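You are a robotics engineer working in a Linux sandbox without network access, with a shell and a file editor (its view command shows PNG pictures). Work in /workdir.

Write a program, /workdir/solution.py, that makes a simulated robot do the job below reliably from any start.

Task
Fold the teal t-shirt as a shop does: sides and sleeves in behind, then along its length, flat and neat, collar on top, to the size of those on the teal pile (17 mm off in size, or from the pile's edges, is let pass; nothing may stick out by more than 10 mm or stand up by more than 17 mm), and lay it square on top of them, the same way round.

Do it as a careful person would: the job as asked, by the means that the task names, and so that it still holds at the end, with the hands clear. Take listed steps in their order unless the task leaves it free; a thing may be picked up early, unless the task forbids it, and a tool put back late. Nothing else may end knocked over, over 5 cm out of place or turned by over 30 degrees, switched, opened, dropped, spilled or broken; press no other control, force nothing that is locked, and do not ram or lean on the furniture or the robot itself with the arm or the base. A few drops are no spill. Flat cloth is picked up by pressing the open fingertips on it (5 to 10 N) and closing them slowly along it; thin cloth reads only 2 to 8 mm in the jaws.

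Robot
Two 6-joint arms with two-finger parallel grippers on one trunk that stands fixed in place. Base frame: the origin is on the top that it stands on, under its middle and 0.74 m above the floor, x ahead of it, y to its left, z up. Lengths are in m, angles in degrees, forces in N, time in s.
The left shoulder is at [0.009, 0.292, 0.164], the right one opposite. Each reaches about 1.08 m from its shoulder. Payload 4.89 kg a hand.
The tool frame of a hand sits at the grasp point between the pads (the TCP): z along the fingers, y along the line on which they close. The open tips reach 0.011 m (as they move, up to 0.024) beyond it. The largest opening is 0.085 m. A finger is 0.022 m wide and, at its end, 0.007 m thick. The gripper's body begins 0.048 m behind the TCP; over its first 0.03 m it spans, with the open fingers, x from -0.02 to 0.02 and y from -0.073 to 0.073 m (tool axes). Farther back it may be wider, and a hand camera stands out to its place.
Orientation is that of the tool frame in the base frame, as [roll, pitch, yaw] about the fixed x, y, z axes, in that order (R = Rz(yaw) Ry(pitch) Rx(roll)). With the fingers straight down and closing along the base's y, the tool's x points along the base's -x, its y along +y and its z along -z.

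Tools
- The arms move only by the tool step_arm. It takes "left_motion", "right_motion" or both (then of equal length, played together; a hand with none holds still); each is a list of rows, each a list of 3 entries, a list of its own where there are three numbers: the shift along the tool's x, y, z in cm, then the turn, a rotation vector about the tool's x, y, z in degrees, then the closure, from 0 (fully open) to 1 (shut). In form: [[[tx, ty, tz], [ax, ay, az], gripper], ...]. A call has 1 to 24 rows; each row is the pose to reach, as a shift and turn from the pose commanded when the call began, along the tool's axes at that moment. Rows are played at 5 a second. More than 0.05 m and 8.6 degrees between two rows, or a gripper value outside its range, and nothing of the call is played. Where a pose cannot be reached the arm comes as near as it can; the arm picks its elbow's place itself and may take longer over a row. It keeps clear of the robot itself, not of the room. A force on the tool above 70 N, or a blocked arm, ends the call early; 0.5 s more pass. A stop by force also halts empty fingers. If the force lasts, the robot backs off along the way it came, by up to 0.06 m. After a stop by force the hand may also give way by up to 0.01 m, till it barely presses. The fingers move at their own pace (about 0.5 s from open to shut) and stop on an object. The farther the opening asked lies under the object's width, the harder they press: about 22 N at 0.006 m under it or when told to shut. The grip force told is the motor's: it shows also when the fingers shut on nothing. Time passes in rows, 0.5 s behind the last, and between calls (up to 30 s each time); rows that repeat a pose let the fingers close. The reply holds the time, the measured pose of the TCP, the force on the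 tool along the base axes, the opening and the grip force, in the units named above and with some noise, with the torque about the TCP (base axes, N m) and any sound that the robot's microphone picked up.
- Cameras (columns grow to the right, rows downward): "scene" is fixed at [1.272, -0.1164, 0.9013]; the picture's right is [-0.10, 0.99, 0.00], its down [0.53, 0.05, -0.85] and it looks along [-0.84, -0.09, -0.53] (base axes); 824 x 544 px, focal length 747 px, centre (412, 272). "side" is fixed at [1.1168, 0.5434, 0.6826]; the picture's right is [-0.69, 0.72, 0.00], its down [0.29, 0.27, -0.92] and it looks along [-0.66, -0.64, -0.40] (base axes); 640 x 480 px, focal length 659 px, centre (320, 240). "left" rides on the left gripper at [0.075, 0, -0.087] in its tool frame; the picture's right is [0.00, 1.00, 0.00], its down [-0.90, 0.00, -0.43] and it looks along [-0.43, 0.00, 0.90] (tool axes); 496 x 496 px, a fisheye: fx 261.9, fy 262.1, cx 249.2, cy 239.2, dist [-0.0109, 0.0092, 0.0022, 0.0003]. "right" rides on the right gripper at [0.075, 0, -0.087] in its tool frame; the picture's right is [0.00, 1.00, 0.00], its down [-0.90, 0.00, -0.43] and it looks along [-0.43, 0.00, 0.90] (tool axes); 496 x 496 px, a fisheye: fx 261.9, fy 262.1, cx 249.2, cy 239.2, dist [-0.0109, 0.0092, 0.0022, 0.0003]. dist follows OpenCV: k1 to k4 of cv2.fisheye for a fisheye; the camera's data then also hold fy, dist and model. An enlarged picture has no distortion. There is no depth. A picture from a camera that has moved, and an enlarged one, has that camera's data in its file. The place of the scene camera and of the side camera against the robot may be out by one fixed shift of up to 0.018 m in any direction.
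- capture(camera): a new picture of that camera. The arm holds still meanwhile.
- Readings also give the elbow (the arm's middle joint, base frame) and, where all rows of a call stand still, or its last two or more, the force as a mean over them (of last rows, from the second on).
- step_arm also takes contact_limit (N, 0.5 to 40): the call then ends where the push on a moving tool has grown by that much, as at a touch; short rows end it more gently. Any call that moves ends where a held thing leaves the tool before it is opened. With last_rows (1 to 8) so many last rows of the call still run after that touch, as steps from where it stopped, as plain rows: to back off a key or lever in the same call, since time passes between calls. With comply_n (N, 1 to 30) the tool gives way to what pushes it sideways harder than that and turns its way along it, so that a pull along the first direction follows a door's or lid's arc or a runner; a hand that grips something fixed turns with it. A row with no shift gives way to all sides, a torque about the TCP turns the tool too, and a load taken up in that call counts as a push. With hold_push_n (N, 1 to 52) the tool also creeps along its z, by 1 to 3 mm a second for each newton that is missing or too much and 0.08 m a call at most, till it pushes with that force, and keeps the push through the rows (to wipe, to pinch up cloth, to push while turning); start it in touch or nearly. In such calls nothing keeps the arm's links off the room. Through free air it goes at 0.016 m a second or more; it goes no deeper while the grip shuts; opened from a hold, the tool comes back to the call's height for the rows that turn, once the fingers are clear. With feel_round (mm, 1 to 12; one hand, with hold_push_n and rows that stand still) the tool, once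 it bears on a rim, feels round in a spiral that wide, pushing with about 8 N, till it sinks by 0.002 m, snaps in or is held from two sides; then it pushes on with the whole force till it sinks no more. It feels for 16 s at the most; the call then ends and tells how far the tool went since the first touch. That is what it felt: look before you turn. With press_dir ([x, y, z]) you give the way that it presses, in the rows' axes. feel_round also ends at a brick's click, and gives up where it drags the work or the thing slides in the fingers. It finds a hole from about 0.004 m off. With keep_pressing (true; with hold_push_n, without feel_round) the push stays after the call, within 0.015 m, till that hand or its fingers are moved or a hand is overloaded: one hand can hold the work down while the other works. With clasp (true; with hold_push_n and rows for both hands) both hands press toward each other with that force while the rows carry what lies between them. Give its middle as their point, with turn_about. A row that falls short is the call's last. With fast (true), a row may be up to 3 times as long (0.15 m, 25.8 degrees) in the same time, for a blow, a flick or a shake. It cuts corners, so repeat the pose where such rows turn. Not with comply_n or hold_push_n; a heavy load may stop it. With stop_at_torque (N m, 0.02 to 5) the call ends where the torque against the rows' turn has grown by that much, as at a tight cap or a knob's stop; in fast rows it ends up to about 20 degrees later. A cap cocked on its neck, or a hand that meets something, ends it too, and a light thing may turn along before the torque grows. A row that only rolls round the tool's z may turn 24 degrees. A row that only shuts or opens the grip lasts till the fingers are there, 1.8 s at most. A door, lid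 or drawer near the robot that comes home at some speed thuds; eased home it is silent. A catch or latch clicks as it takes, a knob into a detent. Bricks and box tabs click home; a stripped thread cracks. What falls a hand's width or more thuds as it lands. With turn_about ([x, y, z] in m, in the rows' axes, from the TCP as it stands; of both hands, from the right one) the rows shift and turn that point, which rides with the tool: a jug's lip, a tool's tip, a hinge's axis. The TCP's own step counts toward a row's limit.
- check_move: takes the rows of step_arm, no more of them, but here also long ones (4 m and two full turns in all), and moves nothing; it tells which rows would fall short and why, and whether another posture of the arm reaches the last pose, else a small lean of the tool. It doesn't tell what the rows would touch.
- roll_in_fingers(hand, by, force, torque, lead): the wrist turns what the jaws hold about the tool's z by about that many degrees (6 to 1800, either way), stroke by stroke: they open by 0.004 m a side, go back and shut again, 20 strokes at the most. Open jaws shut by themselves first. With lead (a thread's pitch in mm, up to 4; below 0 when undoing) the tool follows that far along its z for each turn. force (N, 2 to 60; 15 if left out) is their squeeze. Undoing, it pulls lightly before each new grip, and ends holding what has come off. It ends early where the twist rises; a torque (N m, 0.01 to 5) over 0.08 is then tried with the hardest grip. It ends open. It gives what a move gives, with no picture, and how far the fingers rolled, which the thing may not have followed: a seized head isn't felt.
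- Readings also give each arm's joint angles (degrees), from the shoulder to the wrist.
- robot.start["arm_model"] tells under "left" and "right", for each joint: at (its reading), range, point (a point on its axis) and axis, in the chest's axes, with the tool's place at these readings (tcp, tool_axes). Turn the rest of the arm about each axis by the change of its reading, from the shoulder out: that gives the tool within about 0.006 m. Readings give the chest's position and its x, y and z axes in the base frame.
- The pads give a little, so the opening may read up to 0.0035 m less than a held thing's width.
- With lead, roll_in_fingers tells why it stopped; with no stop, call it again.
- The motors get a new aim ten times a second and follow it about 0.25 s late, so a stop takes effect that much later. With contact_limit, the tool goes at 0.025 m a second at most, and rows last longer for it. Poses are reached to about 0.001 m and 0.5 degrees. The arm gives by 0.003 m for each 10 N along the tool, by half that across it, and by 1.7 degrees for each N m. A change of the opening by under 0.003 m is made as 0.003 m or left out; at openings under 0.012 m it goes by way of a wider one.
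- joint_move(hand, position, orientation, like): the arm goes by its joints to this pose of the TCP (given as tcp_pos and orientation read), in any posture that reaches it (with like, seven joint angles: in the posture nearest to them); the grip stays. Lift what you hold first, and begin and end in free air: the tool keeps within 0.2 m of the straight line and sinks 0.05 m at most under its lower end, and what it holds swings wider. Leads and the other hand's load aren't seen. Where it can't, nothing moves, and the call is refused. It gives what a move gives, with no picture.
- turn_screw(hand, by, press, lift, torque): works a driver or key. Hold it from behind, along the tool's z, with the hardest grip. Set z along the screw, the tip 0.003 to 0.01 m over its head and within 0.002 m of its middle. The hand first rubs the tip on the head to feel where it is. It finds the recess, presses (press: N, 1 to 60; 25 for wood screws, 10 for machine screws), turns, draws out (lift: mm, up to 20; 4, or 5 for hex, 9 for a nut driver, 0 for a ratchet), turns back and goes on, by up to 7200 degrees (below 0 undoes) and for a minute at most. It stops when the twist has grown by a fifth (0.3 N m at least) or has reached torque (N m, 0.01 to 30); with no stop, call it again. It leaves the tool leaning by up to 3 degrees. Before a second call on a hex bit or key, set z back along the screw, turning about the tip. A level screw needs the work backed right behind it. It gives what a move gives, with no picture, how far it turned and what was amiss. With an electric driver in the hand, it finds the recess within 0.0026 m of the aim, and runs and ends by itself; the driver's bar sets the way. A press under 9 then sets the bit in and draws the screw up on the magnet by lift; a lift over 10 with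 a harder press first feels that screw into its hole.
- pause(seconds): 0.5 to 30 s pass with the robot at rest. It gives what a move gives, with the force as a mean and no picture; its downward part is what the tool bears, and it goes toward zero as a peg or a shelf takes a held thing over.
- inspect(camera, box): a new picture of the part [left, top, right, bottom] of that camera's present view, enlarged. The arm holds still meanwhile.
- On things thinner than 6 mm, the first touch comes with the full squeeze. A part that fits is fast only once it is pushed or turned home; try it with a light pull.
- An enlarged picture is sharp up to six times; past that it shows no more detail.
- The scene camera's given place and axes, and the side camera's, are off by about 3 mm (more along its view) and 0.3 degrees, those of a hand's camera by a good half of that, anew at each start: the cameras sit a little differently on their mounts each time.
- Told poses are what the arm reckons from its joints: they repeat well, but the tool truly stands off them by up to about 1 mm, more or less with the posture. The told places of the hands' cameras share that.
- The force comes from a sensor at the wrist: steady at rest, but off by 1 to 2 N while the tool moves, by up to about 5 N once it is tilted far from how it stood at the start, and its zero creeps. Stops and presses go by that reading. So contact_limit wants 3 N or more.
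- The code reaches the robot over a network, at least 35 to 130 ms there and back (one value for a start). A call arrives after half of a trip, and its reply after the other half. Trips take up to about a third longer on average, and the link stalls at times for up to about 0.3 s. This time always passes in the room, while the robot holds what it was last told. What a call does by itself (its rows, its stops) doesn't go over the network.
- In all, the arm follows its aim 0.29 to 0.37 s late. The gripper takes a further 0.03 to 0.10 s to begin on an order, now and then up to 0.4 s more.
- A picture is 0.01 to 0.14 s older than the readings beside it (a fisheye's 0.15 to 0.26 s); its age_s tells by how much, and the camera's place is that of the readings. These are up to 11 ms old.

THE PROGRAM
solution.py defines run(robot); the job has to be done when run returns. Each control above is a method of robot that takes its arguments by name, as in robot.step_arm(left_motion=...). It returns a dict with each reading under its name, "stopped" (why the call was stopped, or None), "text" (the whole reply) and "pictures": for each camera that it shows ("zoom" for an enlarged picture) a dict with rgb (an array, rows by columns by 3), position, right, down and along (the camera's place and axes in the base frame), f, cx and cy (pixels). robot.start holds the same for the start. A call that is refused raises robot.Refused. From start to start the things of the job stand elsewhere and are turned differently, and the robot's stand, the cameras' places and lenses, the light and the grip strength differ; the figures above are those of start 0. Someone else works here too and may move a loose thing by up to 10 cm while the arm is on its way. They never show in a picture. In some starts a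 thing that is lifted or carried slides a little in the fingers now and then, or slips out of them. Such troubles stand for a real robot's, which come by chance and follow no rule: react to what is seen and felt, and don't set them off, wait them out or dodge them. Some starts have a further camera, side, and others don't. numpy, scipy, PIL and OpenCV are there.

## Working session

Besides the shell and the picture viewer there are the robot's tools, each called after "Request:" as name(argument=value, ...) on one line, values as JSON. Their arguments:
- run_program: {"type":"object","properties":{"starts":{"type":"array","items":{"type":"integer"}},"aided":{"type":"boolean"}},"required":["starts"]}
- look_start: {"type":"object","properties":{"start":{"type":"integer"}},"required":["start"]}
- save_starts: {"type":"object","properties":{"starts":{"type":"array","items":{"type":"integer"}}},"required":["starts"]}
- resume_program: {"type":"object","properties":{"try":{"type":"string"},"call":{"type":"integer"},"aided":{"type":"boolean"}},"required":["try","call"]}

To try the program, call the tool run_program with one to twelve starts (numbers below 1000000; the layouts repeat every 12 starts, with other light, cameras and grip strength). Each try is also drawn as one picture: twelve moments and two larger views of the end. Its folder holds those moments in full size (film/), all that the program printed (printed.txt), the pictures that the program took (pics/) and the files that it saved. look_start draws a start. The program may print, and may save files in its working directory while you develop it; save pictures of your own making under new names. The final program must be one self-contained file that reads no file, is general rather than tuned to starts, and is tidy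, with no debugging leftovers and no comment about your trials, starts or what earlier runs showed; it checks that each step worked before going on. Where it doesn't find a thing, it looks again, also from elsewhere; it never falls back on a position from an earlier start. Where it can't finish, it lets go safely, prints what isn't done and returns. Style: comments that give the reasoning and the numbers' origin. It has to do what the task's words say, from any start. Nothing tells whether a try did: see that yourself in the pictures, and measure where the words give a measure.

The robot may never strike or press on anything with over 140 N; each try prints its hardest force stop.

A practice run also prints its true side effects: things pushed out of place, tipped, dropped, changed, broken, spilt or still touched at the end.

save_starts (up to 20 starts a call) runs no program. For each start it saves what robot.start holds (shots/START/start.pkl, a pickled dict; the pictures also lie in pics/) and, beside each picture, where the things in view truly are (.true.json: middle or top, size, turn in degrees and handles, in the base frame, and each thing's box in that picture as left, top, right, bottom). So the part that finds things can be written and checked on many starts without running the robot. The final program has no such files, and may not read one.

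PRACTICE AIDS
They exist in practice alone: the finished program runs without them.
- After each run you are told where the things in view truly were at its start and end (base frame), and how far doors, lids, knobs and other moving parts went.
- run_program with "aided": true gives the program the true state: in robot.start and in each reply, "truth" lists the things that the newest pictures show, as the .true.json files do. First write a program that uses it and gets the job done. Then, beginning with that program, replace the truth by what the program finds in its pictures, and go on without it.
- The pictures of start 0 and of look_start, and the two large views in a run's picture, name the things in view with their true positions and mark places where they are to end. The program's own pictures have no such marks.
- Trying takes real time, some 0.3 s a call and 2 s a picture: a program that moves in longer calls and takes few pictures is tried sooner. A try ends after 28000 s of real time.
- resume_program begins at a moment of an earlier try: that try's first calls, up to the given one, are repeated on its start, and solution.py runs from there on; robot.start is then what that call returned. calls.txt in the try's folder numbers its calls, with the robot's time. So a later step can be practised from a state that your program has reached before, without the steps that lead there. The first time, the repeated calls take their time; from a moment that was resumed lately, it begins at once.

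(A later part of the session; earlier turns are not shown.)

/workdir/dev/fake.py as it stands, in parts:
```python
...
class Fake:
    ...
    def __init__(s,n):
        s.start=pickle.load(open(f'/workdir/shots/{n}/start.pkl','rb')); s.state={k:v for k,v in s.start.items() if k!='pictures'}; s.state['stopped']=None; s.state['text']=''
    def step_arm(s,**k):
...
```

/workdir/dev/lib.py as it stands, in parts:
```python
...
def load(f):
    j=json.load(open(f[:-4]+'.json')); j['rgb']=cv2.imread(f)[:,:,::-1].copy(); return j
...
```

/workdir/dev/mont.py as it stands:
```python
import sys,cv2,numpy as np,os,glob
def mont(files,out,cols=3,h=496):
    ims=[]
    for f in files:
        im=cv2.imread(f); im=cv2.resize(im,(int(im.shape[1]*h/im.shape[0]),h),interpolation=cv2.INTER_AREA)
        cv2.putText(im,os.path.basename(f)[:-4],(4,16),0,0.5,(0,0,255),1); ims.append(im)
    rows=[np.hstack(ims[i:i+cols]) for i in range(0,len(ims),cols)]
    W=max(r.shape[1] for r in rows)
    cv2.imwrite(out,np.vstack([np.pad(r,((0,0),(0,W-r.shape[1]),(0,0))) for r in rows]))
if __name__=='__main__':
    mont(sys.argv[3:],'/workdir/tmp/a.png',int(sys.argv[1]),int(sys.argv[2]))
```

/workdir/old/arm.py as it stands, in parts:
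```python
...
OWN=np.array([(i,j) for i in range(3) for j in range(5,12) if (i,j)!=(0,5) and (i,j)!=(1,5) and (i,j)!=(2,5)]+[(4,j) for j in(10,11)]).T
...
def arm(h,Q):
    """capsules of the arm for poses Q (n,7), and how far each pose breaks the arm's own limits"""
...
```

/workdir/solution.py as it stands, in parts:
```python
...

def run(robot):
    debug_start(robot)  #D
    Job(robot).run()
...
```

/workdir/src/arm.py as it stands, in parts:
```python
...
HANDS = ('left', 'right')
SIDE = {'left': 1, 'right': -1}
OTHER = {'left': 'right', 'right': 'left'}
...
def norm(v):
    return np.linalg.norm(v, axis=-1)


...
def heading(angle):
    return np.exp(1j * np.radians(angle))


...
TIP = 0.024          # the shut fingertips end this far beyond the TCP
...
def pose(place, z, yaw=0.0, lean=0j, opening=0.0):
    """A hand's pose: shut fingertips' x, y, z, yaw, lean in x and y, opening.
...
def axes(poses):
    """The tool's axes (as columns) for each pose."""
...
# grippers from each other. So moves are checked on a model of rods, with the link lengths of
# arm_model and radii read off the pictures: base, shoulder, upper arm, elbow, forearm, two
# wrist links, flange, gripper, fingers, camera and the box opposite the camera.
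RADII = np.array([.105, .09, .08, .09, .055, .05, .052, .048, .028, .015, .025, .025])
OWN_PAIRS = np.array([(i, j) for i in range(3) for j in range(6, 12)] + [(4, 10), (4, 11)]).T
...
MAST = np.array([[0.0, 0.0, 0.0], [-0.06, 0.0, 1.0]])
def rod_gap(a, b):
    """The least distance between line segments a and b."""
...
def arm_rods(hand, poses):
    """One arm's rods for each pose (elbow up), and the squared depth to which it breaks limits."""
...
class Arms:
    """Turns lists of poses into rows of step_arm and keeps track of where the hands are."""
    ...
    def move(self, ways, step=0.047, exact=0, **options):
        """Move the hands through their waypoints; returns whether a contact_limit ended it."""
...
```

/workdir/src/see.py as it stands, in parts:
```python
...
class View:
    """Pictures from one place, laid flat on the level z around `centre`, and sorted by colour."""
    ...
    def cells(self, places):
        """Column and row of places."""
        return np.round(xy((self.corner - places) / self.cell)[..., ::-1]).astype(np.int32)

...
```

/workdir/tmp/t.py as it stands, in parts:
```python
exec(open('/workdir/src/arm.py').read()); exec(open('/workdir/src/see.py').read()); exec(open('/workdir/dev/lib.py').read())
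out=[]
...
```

View /workdir/tmp/a.png

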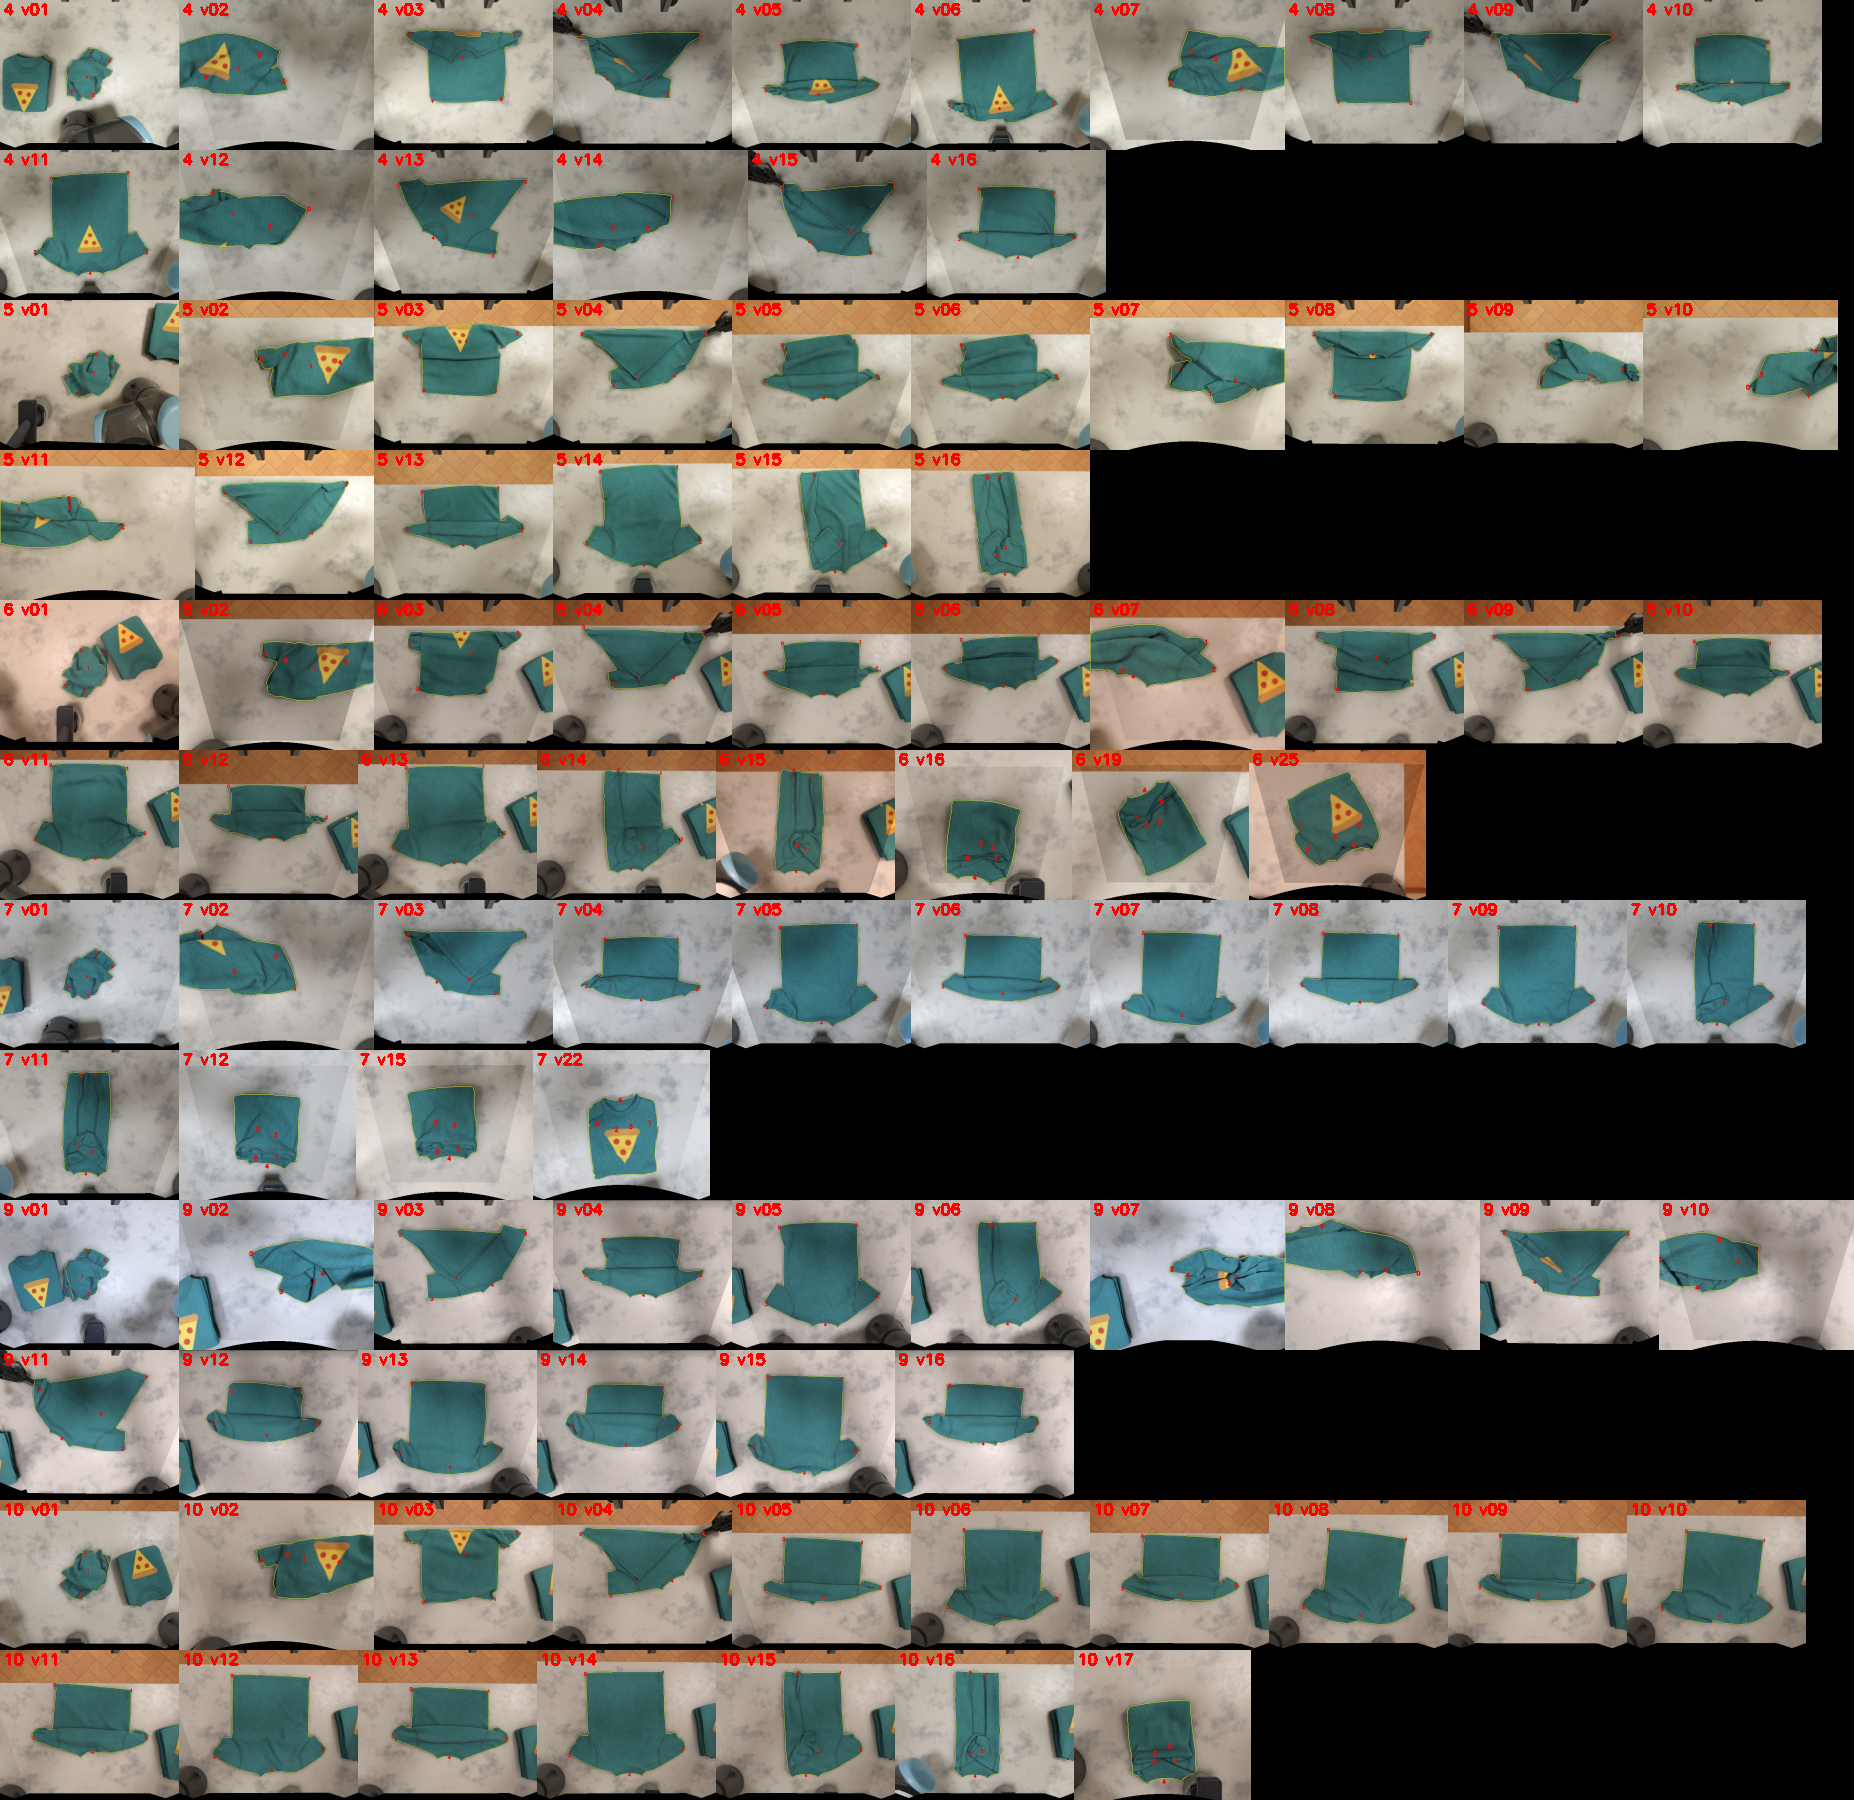

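```bash
cd /workdir; for n in 5 9 10; do echo == $n; grep -B4 -E '^TROUBLE (a hand|stopped.*blocked)' runs/020_start$n/log.txt | cut -c1-260; done; echo == 6; grep -B14 'did not get hold' runs/020_start6/log.txt | grep -E 'pinched|step (2|3) ' | cut -c1-200; ls runs/020_start10 runs/020_start10/film; python3 dev/mont.py 3 420 runs/020_start10/film/*11*  runs/020_start5/film/*11* 2>&1 | tail -1
```

```text
== 5
pinched ((right 0.004 7.800))
  step 18 t 348.3 real 2006  err 0.003 (l (0.080 0.029 0.045) [0.7, -0.5, 0.8] 0.0020) (r (0.104 -0.111 0.044) [-0.2, -0.9, 1.0] 0.0035)
  step 4 t 349.3 real 2011 stopped in row 2 (left hand): the arm was blocked (arm near the robot's body); the commanded pose is now the measured one err 0.066 (l (0.080 0.029 0.045) [0.5, -0.3, 0.5] 0.0200) (r (0.104 -0.111 0.043) [0.1, -1.0, -0.2] 0.0215)
TEXT ()
TROUBLE stopped in row 2 (left hand): the arm was blocked (arm near the robot's body); the commanded pose is now the measured one
== 9
  step 12 t 109.4 real 627  err 0.001 (l (0.213 -0.214 0.032) [0.4, 1.1, 0.1] 0.0020) (r (0.499 -0.111 0.031) [0.3, 0.7, 1.4] 0.0020)
  step 5 t 111.1 real 640  err 0.000 (l (0.216 -0.255 0.091) [0.0, 0.1, -0.7] 0.0200) (r (0.502 -0.150 0.091) [0.3, -0.3, -0.5] 0.0200)
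  step 20 t 112.3 real 642  err 0.800 (r (0.501 -0.150 0.164) [0.1, -0.2, -0.7] 0.0200) (l (0.217 -0.254 0.150) [0.2, 0.6, -1.5] 0.0200)
TEXT (left hand out of reach, approached as far as the arm can: row 2 (row 2: the arm would meet the other arm; short by 0.014 m and 0.0 degrees))
TROUBLE a hand fell short of its aim
== 10
  step 2 t 349.2 real 1993  err 0.001 (l (0.339 0.000 0.099) [-0.1, -0.1, 0.1] 0.0852)
  step 13 t 352.6 real 1995  err 0.001 (l (0.419 0.500 0.323) [-0.1, -0.4, -0.8] 0.0399)
  step 10 t 355.9 real 1998 stopped in row 10 (right hand): the arm was blocked (forearm on something outside); the commanded pose is now the measured one err 0.078 (r (0.295 -0.301 0.133) [-1.0, 0.3, 0.9] 0.0852)
TEXT ()
TROUBLE stopped in row 10 (right hand): the arm was blocked (forearm on something outside); the commanded pose is now the measured one
== 6
  step 2 t 110.0 real 816  err 0.001 (l (0.277 0.190 0.026) [-0.3, -0.5, 1.8] 0.0000) (r (0.276 0.021 0.026) [-1.1, -0.3, 4.9] 0.0000)
pinched ((left 0.000 1.400) (right 0.000 4.600))
  step 3 t 111.3 real 826  err 0.000 (l (0.266 0.190 0.038) [0.1, -0.3, 0.3] 0.0380) (r (0.266 0.020 0.038) [0.0, -0.4, 0.4] 0.0380)
  step 2 t 113.8 real 847  err 0.002 (l (0.286 0.190 0.027) [-0.8, 0.1, 3.9] 0.0000) (r (0.285 0.021 0.027) [-1.8, -0.5, 6.3] 0.0000)
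pinched ((left 0.000 3.600) (right 0.000 5.900))
  step 3 t 115.0 real 856  err 0.001 (l (0.270 0.190 0.037) [0.3, -0.2, 0.2] 0.0456) (r (0.270 0.020 0.036) [0.2, 0.0, 0.6] 0.0464)
  step 2 t 118.4 real 883  err 0.002 (l (0.293 0.191 0.026) [-2.0, 0.0, 7.7] 0.0000) (r (0.293 0.021 0.026) [0.8, -0.8, 7.4] 0.0000)
pinched ((left 0.000 7.500) (right 0.000 6.800))
runs/020_start10:
calls.txt
film
film.png
log.txt
pics
printed.txt
s18.jpg
s19.jpg
solution.py
v01.jpg
v02.jpg
v03.jpg
v04.jpg
v05.jpg
v06.jpg
v07.jpg
v08.jpg
v09.jpg
v10.jpg
v11.jpg
v12.jpg
v13.jpg
v14.jpg
v15.jpg
v16.jpg
v17.jpg

runs/020_start10/film:
00_0s.png
01_16s.png
02_43s.png
03_62s.png
04_79s.png
05_102s.png
06_124s.png
07_167s.png
08_198s.png
09_239s.png
10_304s.png
11_357s.png
```

View /workdir/runs/020_start10/film/11_357s.png

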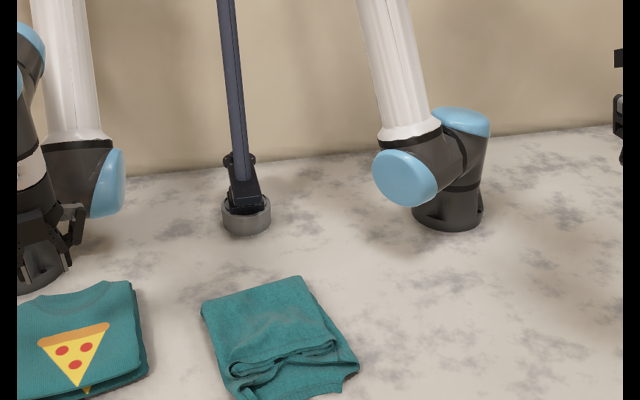

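```bash
cd /workdir; grep -B26 'did not get hold' runs/020_start6/log.txt | head -20| cut -c1-200; ls runs/020_start6/pics | head -40 | tr '\n' ' '; python3 dev/mont.py 2 500 runs/020_start6/v05.jpg runs/020_start6/v06.jpg
```

```text
  step 3 t 89.3 real 700  err 0.001 (l (0.360 0.330 0.424) [0.0, -1.0, -0.7] 0.0023) (r (0.360 -0.110 0.423) [0.4, 0.6, -0.1] 0.0023)
span 0.441 1.400
  step 3 t 90.6 real 708  err 0.001 (l (0.360 0.340 0.424) [0.0, -1.4, -0.3] 0.0023) (r (0.360 -0.120 0.424) [0.0, 0.8, 0.0] 0.0023)
span 0.461 2.000
  step 3 t 91.8 real 716  err 0.001 (l (0.360 0.350 0.424) [0.1, -2.4, -0.9] 0.0023) (r (0.360 -0.130 0.423) [0.2, 2.0, -0.3] 0.0023)
span 0.481 4.200
taut 0.481 4.200
  step 7 t 93.9 real 729  err 0.000 (l (0.510 0.331 0.412) [0.4, -1.5, 0.1] 0.0023) (r (0.510 -0.111 0.412) [0.1, 1.3, 0.2] 0.0023)
  step 17 t 97.9 real 760  err 0.001 (l (0.362 0.330 0.033) [0.6, -0.3, 1.3] 0.0023) (r (0.362 -0.111 0.033) [-0.3, 2.1, 1.3] 0.0023)
  step 5 t 99.8 real 773  err 0.000 (l (0.362 0.371 0.093) [0.5, -0.6, 0.5] 0.0205) (r (0.362 -0.151 0.092) [-0.1, 1.4, -0.2] 0.0205)
  step 14 t 103.2 real 779  err 0.001 (l (0.411 0.109 0.404) [-0.2, -0.3, -0.1] 0.0403) (r (0.420 -0.500 0.324) [0.2, -0.2, 0.0] 0.0403)
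TRUTH view 5 t 103.2 ((0.463 0.272 0.002) (0.469 -0.050 0.002) (0.360 -0.117 0.011) (0.339 0.341 0.001)) (0.254 0.102 0.002) top 0.037 open 0.510 rect (0.322 0.149)
hems (0.998 0.996)
  step 16 t 107.5 real 787  err 0.000 (l (0.262 0.190 0.039) [0.2, -0.2, 0.4] 0.0304) (r (0.261 0.020 0.039) [0.0, -0.8, 0.3] 0.0304)
  step 1 t 108.4 real 798  err 0.003 (l (0.263 0.190 0.028) [-0.1, 0.4, 6.7] 0.0304) (r (0.262 0.021 0.027) [-0.7, -0.7, 5.9] 0.0304)
  step 2 t 110.0 real 816  err 0.001 (l (0.277 0.190 0.026) [-0.3, -0.5, 1.8] 0.0000) (r (0.276 0.021 0.026) [-1.1, -0.3, 4.9] 0.0000)
pinched ((left 0.000 1.400) (right 0.000 4.600))
  step 3 t 111.3 real 826  err 0.000 (l (0.266 0.190 0.038) [0.1, -0.3, 0.3] 0.0380) (r (0.266 0.020 0.038) [0.0, -0.4, 0.4] 0.0380)
  step 1 t 112.2 real 832  err 0.003 (l (0.267 0.190 0.026) [-0.6, 0.5, 7.0] 0.0380) (r (0.267 0.021 0.026) [0.1, -1.5, 6.9] 0.0380)
  step 2 t 113.8 real 847  err 0.002 (l (0.286 0.190 0.027) [-0.8, 0.1, 3.9] 0.0000) (r (0.285 0.021 0.027) [-1.8, -0.5, 6.3] 0.0000)
000_left.json 000_left.png 000_right.json 000_right.png 000_scene.json 000_scene.png 000_side.json 000_side.png 002_left.json 002_left.png 003_right.json 003_right.png 005_right.json 005_right.png 007_zoom.json 007_zoom.png 018_left.json 018_left.png 019_zoom.json 019_zoom.png 036_left.json 036_left.png 037_zoom.json 037_zoom.png 061_left.json 061_left.png 062_zoom.json 062_zoom.png 079_left.json 079_left.png 080_zoom.json 080_zoom.png 096_left.json 096_left.png 097_zoom.json 097_zoom.png 110_right.json 110_right.png 111_zoom.json 111_zoom.png 
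```

View /workdir/tmp/a.png

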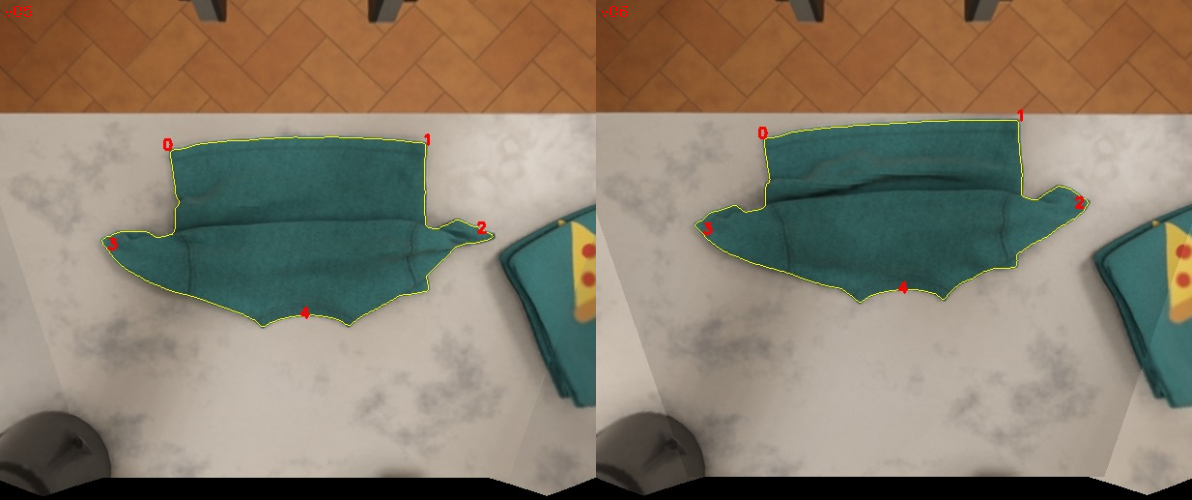

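```bash
cd /workdir; cat > dev/t6.py <<'E'
exec(open('src/arm.py').read())
names='base sh upper elbow fore w1 w2 flange grip fing cam box'.split()
np.set_printoptions(precision=3,suppress=True)
for p in [pose(0.284-0.27j,0.11,20),pose(0.30-0.31j,0.11,20,lean=-5+12j),pose(0.284-0.27j,0.05,20)]:
    r,d=arm_rods('right',p[None]); print(p,d,r[0,2:5].reshape(-1,3).tolist().__repr__()[:0], r[0,2:5,:,0].ravel(), r[0,3])
E
python3 dev/t6.py; python3 - <<'E'
import cv2,numpy as np,pickle,glob
exec(open('/workdir/src/arm.py').read()); exec(open('/workdir/src/see.py').read())
ims=[]
for n in range(12):
    s=pickle.load(open(f'/workdir/shots/{n}/start.pkl','rb')); p=s['pictures']['scene']
    v=View([p],0.0,0.15+0j,0.6+0.9j,0.004); im=v.rgb[:,:,::-1].copy()
    for x in(-0.3,-0.2,-0.1,0):
        c=v.cells(np.array([x+0.9j,x-0.9j])); cv2.line(im,tuple(map(int,c[0])),tuple(map(int,c[1])),(0,0,255),1)
    cv2.putText(im,str(n),(3,14),0,0.6,(0,0,255),2); ims.append(im)
cv2.imwrite('/workdir/tmp/a.png',np.vstack([np.hstack(ims[i:i+4]) for i in(0,4,8)]))
E
```

```text
[ 0.284 -0.27   0.11  20.     0.     0.     0.   ] [0.002]  [ 0.05  -0.179 -0.171 -0.18  -0.17   0.193] [[-0.171 -0.417  0.522]
 [-0.18  -0.287  0.522]]
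[ 0.3  -0.31  0.11 20.   -5.   12.    0.  ] [0.]  [ 0.103 -0.12  -0.156 -0.116 -0.16   0.19 ] [[-0.156 -0.329  0.519]
 [-0.116 -0.205  0.519]]
[ 0.284 -0.27   0.05  20.     0.     0.     0.   ] [0.]  [ 0.05  -0.131 -0.123 -0.132 -0.122  0.193] [[-0.123 -0.413  0.548]
 [-0.132 -0.283  0.548]]
```

View /workdir/tmp/a.png

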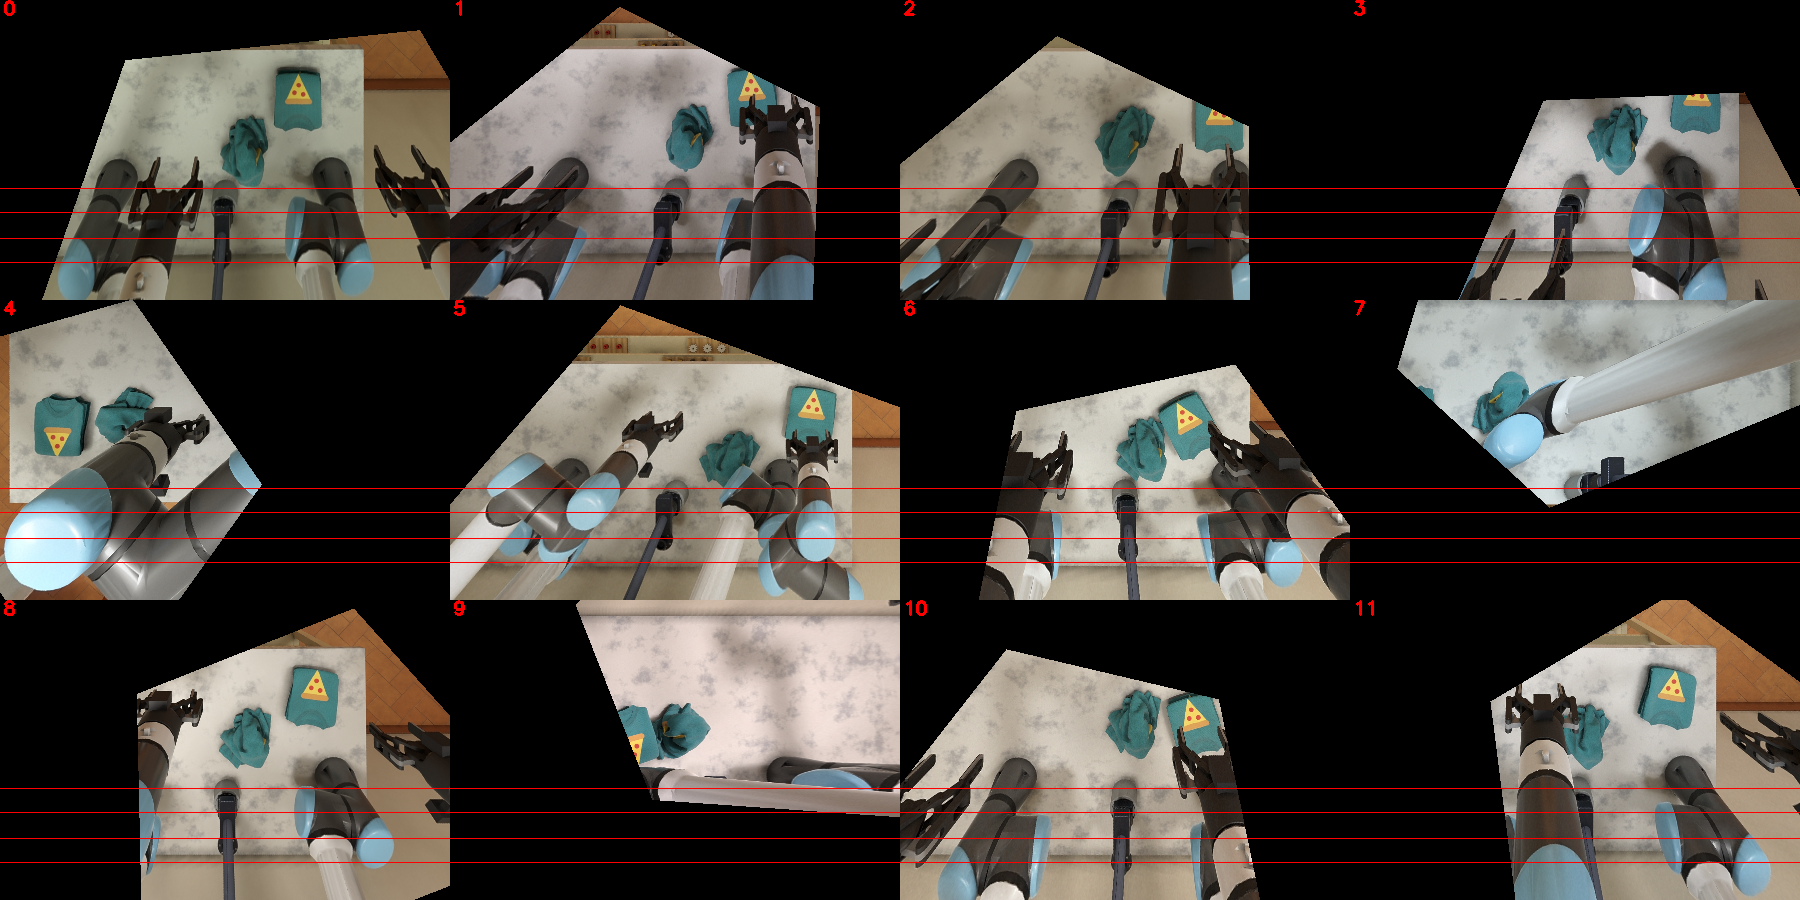

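```bash
cd /workdir; cat > dev/cal.py <<'E'
import pickle,re
def gaps(l,r):
    a=arm_rods('left',l)[0]; b=arm_rods('right',r)[0]
    return (rod_gap(a[:,:,None],b[:,None])-RADII[:,None]-RADII).min((1,2))
def run(robot):
    arms=Arms(robot); rng=np.random.default_rng(int(abs(robot.start['left_tcp_pos'][0])*1e4)); out=[]
    arms.move({h:pose(0.42+0.45j*SIDE[h],0.3,opening=0.03) for h in HANDS})
    def rows(h,P):
        o,f=arms.aim[h]; R=[]
        for p in P:
            t=axes(p); R.append([(100*f.T@(p[:3]-TIP*t[:,2]-o)).tolist(),Rotation.from_matrix(f.T@t).as_rotvec(degrees=True).tolist(),0.65])
        return R
    def rp(h,c,z):
        return pose(c,z,rng.choice([0,-90*SIDE[h],rng.uniform(-100,100)]),complex(*rng.normal(0,12,2)),0.03)
    t0=time.time()
    while len(out)<260 and time.time()-t0<400:
        mover=HANDS[rng.integers(2)]; fixed=OTHER[mover]; s=SIDE[mover]; own_=len(out)%4==3
        z=rng.choice([0.01,0.1,rng.uniform(0,0.4)])
        if own_:
            F=pose(0.42+0.5j*SIDE[fixed],0.3,opening=0.03)
            c=[0.06+0.42j*s,0j][rng.integers(2)]; d=heading(rng.uniform(-80,80))
            B=rp(mover,c+d*0.07,z); A=B+pose(d*0.25,0)
            n=22; P=A+(B-A)*np.linspace(0,1,n)[:,None]
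            if arm_rods(mover,P[:3])[1].max()>0: continue
        else:
            F=rp(fixed,complex(rng.uniform(0.15,0.55),rng.uniform(-0.35,0.35)),z)
            B=rp(mover,complex(rng.uniform(0.15,0.55),F[1]-s*rng.uniform(0,0.3)),max(0,z+rng.choice([0,rng.uniform(-0.1,0.3)])))
            A=B+pose(0.6j*s,0); P=A+(B-A)*np.linspace(0,1,61)[:,None]; FF=np.tile(F,(61,1))
            g=gaps(P,FF) if mover=='left' else gaps(FF,P)
            k=np.flatnonzero(g<0.0)
            if not len(k) or k[0]<15 or k[0]>53: continue
            P=P[k[0]-14:k[0]+8]
            if arm_rods(mover,P)[1].max()>0 or arm_rods(fixed,F[None])[1][0]>0: continue
        PM=np.vstack([P[0]+pose(0.15j*s*(not own_),0.1),P[0],P]); PF=np.tile(F,(24,1))
        try: R=robot.check_move(**{mover+'_motion':rows(mover,PM),fixed+'_motion':rows(fixed,PF)}); text=R['text']
        except robot.Refused as e: text='REFUSED '+str(e)
        out.append((mover,own_,PM,F,text))
    pickle.dump(out,open('cal.pkl','wb'))
import time
E
cat src/arm.py dev/cal.py > solution.py; sed -i 's/^def run(robot):/def log(*a): pass\ndef log_step(*a): pass\ndef run(robot):/' solution.py; python3 -c "compile(open('solution.py').read(),'s','exec')"
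```

```text
(no output)
```

Request:
run_program(starts=[0,1,2,3,8,10], aided=true)

```text
start 0: the program ran to its end; ended at 36 s after 261 calls; force stops 0; side effects: none; picture: runs/021_start0/film.png
truly, at the start (base frame, m): teal t-shirt middle [0.191, -0.082, 0.032], its own corners (two of the hem, then the upper outer ends) [[0.268, -0.042, 0.002], [0.2, -0.083, 0.002], [0.115, -0.002, 0.001], [0.268, -0.136, 0.001]], the middle of its top edge [0.097, -0.083, 0.002], 21% lying open; folded teal t-shirt middle [0.38, -0.281, 0.031], turned 90.0 degrees; folded teal t-shirt middle [0.37, -0.284, 0.01], turned 87.0 degrees
truly, at the end (base frame, m): teal t-shirt middle [0.191, -0.082, 0.032], its own corners (two of the hem, then the upper outer ends) [[0.268, -0.042, 0.002], [0.2, -0.083, 0.002], [0.115, -0.002, 0.001], [0.268, -0.136, 0.001]], the middle of its top edge [0.097, -0.083, 0.002], 21% lying open; folded teal t-shirt middle [0.38, -0.281, 0.031], turned 90.0 degrees; folded teal t-shirt middle [0.37, -0.284, 0.01], turned 87.0 degrees

start 1: the program ran to its end; ended at 27 s after 261 calls; force stops 0; side effects: none; picture: runs/021_start1/film.png
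truly, at the start (base frame, m): teal t-shirt middle [0.229, -0.058, 0.032], its own corners (two of the hem, then the upper outer ends) [[0.301, -0.009, 0.002], [0.238, -0.058, 0.002], [0.144, 0.012, 0.001], [0.312, -0.102, 0.001]], the middle of its top edge [0.136, -0.07, 0.002], 20% lying open; folded teal t-shirt middle [0.381, -0.301, 0.031], turned 95.0 degrees; folded teal t-shirt middle [0.369, -0.308, 0.01], turned 92.0 degrees
truly, at the end (base frame, m): teal t-shirt middle [0.229, -0.058, 0.032], its own corners (two of the hem, then the upper outer ends) [[0.301, -0.009, 0.002], [0.238, -0.058, 0.002], [0.144, 0.012, 0.001], [0.312, -0.102, 0.001]], the middle of its top edge [0.136, -0.07, 0.002], 20% lying open; folded teal t-shirt middle [0.381, -0.301, 0.031], turned 95.0 degrees; folded teal t-shirt middle [0.369, -0.308, 0.01], turned 92.0 degrees

start 2: the program ran to its end; ended at 17 s after 261 calls; force stops 0; side effects: none; picture: runs/021_start2/film.png
truly, at the start (base frame, m): teal t-shirt middle [0.245, -0.008, 0.032], its own corners (two of the hem, then the upper outer ends) [[0.332, -0.01, 0.002], [0.253, -0.013, 0.002], [0.217, 0.098, 0.001], [0.287, -0.092, 0.001]], the middle of its top edge [0.163, 0.037, 0.002], 21% lying open; folded teal t-shirt middle [0.304, -0.369, 0.031], turned 90.0 degrees; folded teal t-shirt middle [0.294, -0.372, 0.01], turned 88.0 degrees
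truly, at the end (base frame, m): teal t-shirt middle [0.245, -0.008, 0.032], its own corners (two of the hem, then the upper outer ends) [[0.332, -0.01, 0.002], [0.253, -0.013, 0.002], [0.217, 0.098, 0.001], [0.287, -0.092, 0.001]], the middle of its top edge [0.163, 0.037, 0.002], 21% lying open; folded teal t-shirt middle [0.304, -0.369, 0.031], turned 90.0 degrees; folded teal t-shirt middle [0.294, -0.372, 0.01], turned 88.0 degrees

start 3: the program ran to its end; ended at 25 s after 261 calls; force stops 0; side effects: none; picture: runs/021_start3/film.png
truly, at the start (base frame, m): teal t-shirt middle [0.238, -0.172, 0.032], its own corners (two of the hem, then the upper outer ends) [[0.325, -0.182, 0.002], [0.245, -0.178, 0.002], [0.221, -0.063, 0.001], [0.272, -0.259, 0.001]], the middle of its top edge [0.16, -0.119, 0.002], 21% lying open; folded teal t-shirt middle [0.363, -0.465, 0.031], turned 88.0 degrees; folded teal t-shirt middle [0.353, -0.466, 0.01], turned 85.0 degrees
truly, at the end (base frame, m): teal t-shirt middle [0.238, -0.172, 0.032], its own corners (two of the hem, then the upper outer ends) [[0.325, -0.182, 0.002], [0.245, -0.178, 0.002], [0.221, -0.063, 0.001], [0.272, -0.259, 0.001]], the middle of its top edge [0.16, -0.119, 0.002], 21% lying open; folded teal t-shirt middle [0.363, -0.465, 0.031], turned 88.0 degrees; folded teal t-shirt middle [0.353, -0.466, 0.01], turned 85.0 degrees

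start 8: the program ran to its end; ended at 32 s after 261 calls; force stops 0; side effects: none; picture: runs/021_start8/film.png
truly, at the start (base frame, m): teal t-shirt middle [0.225, -0.084, 0.032], its own corners (two of the hem, then the upper outer ends) [[0.309, -0.065, 0.002], [0.233, -0.087, 0.002], [0.172, 0.013, 0.001], [0.285, -0.155, 0.001]], the middle of its top edge [0.134, -0.059, 0.002], 21% lying open; folded teal t-shirt middle [0.377, -0.329, 0.031], turned 82.0 degrees; folded teal t-shirt middle [0.367, -0.325, 0.01], turned 80.0 degrees
truly, at the end (base frame, m): teal t-shirt middle [0.225, -0.084, 0.032], its own corners (two of the hem, then the upper outer ends) [[0.309, -0.065, 0.002], [0.233, -0.087, 0.002], [0.172, 0.013, 0.001], [0.285, -0.155, 0.001]], the middle of its top edge [0.134, -0.059, 0.002], 21% lying open; folded teal t-shirt middle [0.377, -0.329, 0.031], turned 82.0 degrees; folded teal t-shirt middle [0.367, -0.325, 0.01], turned 80.0 degrees

start 10: the program ran to its end; ended at 23 s after 261 calls; force stops 0; side effects: none; picture: runs/021_start10/film.png
truly, at the start (base frame, m): teal t-shirt middle [0.296, -0.044, 0.032], its own corners (two of the hem, then the upper outer ends) [[0.382, -0.032, 0.002], [0.304, -0.047, 0.002], [0.251, 0.057, 0.001], [0.35, -0.12, 0.001]], the middle of its top edge [0.207, -0.012, 0.002], 21% lying open; folded teal t-shirt middle [0.284, -0.27, 0.031], turned 107.0 degrees; folded teal t-shirt middle [0.275, -0.282, 0.01], turned 104.0 degrees
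truly, at the end (base frame, m): teal t-shirt middle [0.296, -0.044, 0.032], its own corners (two of the hem, then the upper outer ends) [[0.382, -0.032, 0.002], [0.304, -0.047, 0.002], [0.251, 0.057, 0.001], [0.35, -0.12, 0.001]], the middle of its top edge [0.207, -0.012, 0.002], 21% lying open; folded teal t-shirt middle [0.284, -0.27, 0.031], turned 107.0 degrees; folded teal t-shirt middle [0.275, -0.282, 0.01], turned 104.0 degrees
```

```bash
cd /workdir; python3 - <<'E'
import pickle,glob,re,collections
D=[d for f in glob.glob('runs/021_*/cal.pkl') for d in pickle.load(open(f,'rb'))]
print(len(D)); 
for d in D[:4]: print(d[0],d[1],d[4][:500],'\n')
print(collections.Counter(re.sub(r'[-\d.]+','#',d[4])[:90] for d in D).most_common(8))
print(collections.Counter(w for d in D for w in set(re.findall(r'row \d+: ([a-z\' ]+)',d[4]))))
E
```

```text
1560
right False right hand would fall short: row 21, 22, 23, 24 (row 21: the arm would meet the other arm; short by 0.011 m and 0.0 degrees; another posture of the arm reaches the last pose) 

left False left hand would fall short: row 20, 21, 22, 23, 24 (row 20: the arm would meet the other arm; short by 0.011 m and 0.0 degrees; another posture of the arm reaches the last pose) 

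right False right hand would fall short: row 21, 22, 23, 24 (row 21: the arm would meet the other arm; short by 0.012 m and 0.0 degrees; another posture of the arm reaches the last pose) 

right True right hand would fall short: row 13, 14, 15, 16, 17, 18, 19, 20, 21, 22, 23, 24 (row 13: the arm can't take that pose from this posture; short by 0.014 m and 0.0 degrees; no clear posture reaches the last pose from here) 

[('every row is in reach', 310), ('left hand would fall short: row #, #, #, #, # (row #: the arm would meet the other arm; sh', 120), ('right hand would fall short: row #, #, #, #, #, # (row #: the arm would meet the other arm', 113), ('left hand would fall short: row #, #, #, #, #, # (row #: the arm would meet the other arm;', 108), ('right hand would fall short: row #, #, #, #, # (row #: the arm would meet the other arm; s', 104), ('left hand would fall short: row #, #, #, # (row #: the arm would meet the other arm; short', 72), ('right hand would fall short: row #, #, #, # (row #: the arm would meet the other arm; shor', 63), ('left hand would fall short: row #, #, #, #, #, #, # (row #: the arm would meet the other a', 54)]
Counter({'the arm would meet the other arm': 987, "the arm would meet the robot's body": 246, 'joint ': 9, "the arm can't take that pose from this posture": 8})
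```

```bash
cd /workdir; cat > dev/cal2.py <<'E'
import pickle,glob,re,collections
exec(open('src/arm.py').read())
names='base sh upper elbow fore w1 w2 flange grip fing cam box'.split()
np.set_printoptions(precision=3,suppress=True,linewidth=170)
D=[d for f in glob.glob('runs/021_*/cal.pkl') for d in pickle.load(open(f,'rb'))]
C=[];OWN=[];free=[]
for mover,own_,P,F,text in D:
    m=re.search(r'\(row (\d+): ([a-z\' ]+); short by ([\d.]+) m',text)
    if not m:
        if text.startswith('every'): free.append((mover,own_,P[-1],F))
        continue
    k,why,s=int(m[1])-1,m[2],float(m[3])
    if k<3 or not text.startswith(mover): continue
    st=norm(P[k,:3]-P[k-1,:3]); c=P[k]+(P[k-1]-P[k])*min(1,s/st)
    if 'other arm' in why and not own_: C.append((c,F) if mover=='left' else (F,c))
    if 'body' in why and own_: OWN.append((mover,c))
if __name__=='__main__':
    L=np.array([c[0] for c in C]); R=np.array([c[1] for c in C])
    a=arm_rods('left',L)[0]; b=arm_rods('right',R)[0]
    G=rod_gap(a[:,:,None],b[:,None])-RADII[:,None]-RADII
    g=G.reshape(len(G),-1); k=g.argmin(1); m=g.min(1)
    print(len(m),np.percentile(m,[0,5,25,50,75,95,99,100]))
    by=collections.defaultdict(list)
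    for kk,mm in zip(k,m): by[tuple(sorted((names[kk//12],names[kk%12])))].append(mm)
    for p,v in sorted(by.items(),key=lambda x:-len(x[1]))[:26]: print(p,len(v),np.percentile(v,[0,25,50,75,100]))
    by=collections.defaultdict(list)
    for h,c in OWN:
        r=arm_rods(h,c[None])[0][0]; i,j=OWN_PAIRS
        d=np.r_[rod_gap(r[i],r[j])-RADII[i]-RADII[j],rod_gap(r[0],r[5])-0.145,rod_gap(r[2:],MAST)-RADII[2:]-0.02]
        nm=[(names[x],names[y]) for x,y in zip(i,j)]+[('base','w1')]+[('mast',n) for n in names[2:]]
        by[nm[d.argmin()]].append(d.min())
    for p,v in sorted(by.items(),key=lambda x:-len(x[1])): print(p,len(v),np.percentile(v,[0,25,50,75,100]))
    print('free own',np.percentile([np.sqrt(arm_rods(h,p[None])[1][0]) for h,o,p,F in free if o],[0,25,50,75,100]))
E
python3 dev/cal2.py
```

```text
926 [-0.064 -0.043 -0.025 -0.02  -0.013  0.001  0.008  0.022]
('w2', 'w2') 207 [-0.026 -0.023 -0.021 -0.018 -0.006]
('flange', 'w2') 202 [-0.023 -0.02  -0.017 -0.014  0.002]
('box', 'flange') 91 [-0.064 -0.043 -0.034 -0.024  0.002]
('flange', 'grip') 52 [-0.048 -0.035 -0.013 -0.009  0.005]
('grip', 'grip') 46 [-0.056 -0.046 -0.04  -0.031 -0.018]
('cam', 'flange') 39 [-0.064 -0.039 -0.027 -0.017 -0.003]
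('box', 'w2') 37 [-0.03  -0.025 -0.022 -0.015 -0.006]
('grip', 'w2') 35 [-0.02  -0.014 -0.012 -0.006  0.005]
('fore', 'w2') 23 [-0.026 -0.001  0.002  0.005  0.01 ]
('fing', 'w2') 21 [-0.01  -0.005 -0.004 -0.002  0.004]
('flange', 'flange') 16 [-0.026 -0.015 -0.013 -0.012 -0.009]
('box', 'cam') 15 [-0.05  -0.039 -0.034 -0.026 -0.018]
('elbow', 'flange') 13 [-0.032 -0.017 -0.01   0.     0.01 ]
('flange', 'upper') 12 [-0.037 -0.034 -0.028 -0.015 -0.004]
('cam', 'upper') 12 [-0.036 -0.034 -0.025 -0.008 -0.001]
('cam', 'grip') 12 [-0.046 -0.034 -0.031 -0.025 -0.021]
('box', 'box') 10 [-0.042 -0.034 -0.033 -0.032 -0.03 ]
('grip', 'sh') 9 [-0.032 -0.022 -0.019 -0.018 -0.013]
('cam', 'sh') 9 [-0.034 -0.021 -0.014 -0.006  0.002]
('fing', 'flange') 9 [-0.003 -0.     0.001  0.001  0.006]
('box', 'grip') 8 [-0.036 -0.034 -0.03  -0.025 -0.009]
('elbow', 'w2') 7 [-0.029 -0.027 -0.026 -0.019 -0.008]
('cam', 'w2') 5 [-0.018 -0.012 -0.011 -0.006 -0.006]
('fing', 'fore') 5 [0.017 0.017 0.02  0.021 0.022]
('flange', 'fore') 4 [-0.023 -0.022 -0.019 -0.011  0.005]
('flange', 'sh') 4 [-0.029 -0.028 -0.028 -0.026 -0.022]
('upper', 'w2') 33 [-0.004 -0.001  0.     0.001  0.002]
('sh', 'grip') 30 [-0.024 -0.015 -0.01  -0.006 -0.001]
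('mast', 'w2') 28 [-0.049 -0.034 -0.018 -0.002  0.011]
('sh', 'cam') 27 [-0.03  -0.018 -0.013 -0.005 -0.002]
('mast', 'elbow') 25 [-0.097 -0.051 -0.041 -0.03  -0.01 ]
('base', 'w1') 23 [-0.     0.001  0.001  0.001  0.002]
('mast', 'cam') 21 [-0.024 -0.016 -0.006 -0.     0.031]
('mast', 'grip') 19 [-0.001  0.009  0.012  0.017  0.022]
('sh', 'fing') 8 [-0.003  0.     0.004  0.011  0.012]
('base', 'cam') 7 [-0.029 -0.021 -0.019 -0.016 -0.014]
('base', 'grip') 7 [-0.022 -0.021 -0.021 -0.02   0.   ]
('mast', 'flange') 3 [-0.037 -0.035 -0.032 -0.021 -0.01 ]
free own [0.    0.    0.002 0.012 0.282]
```

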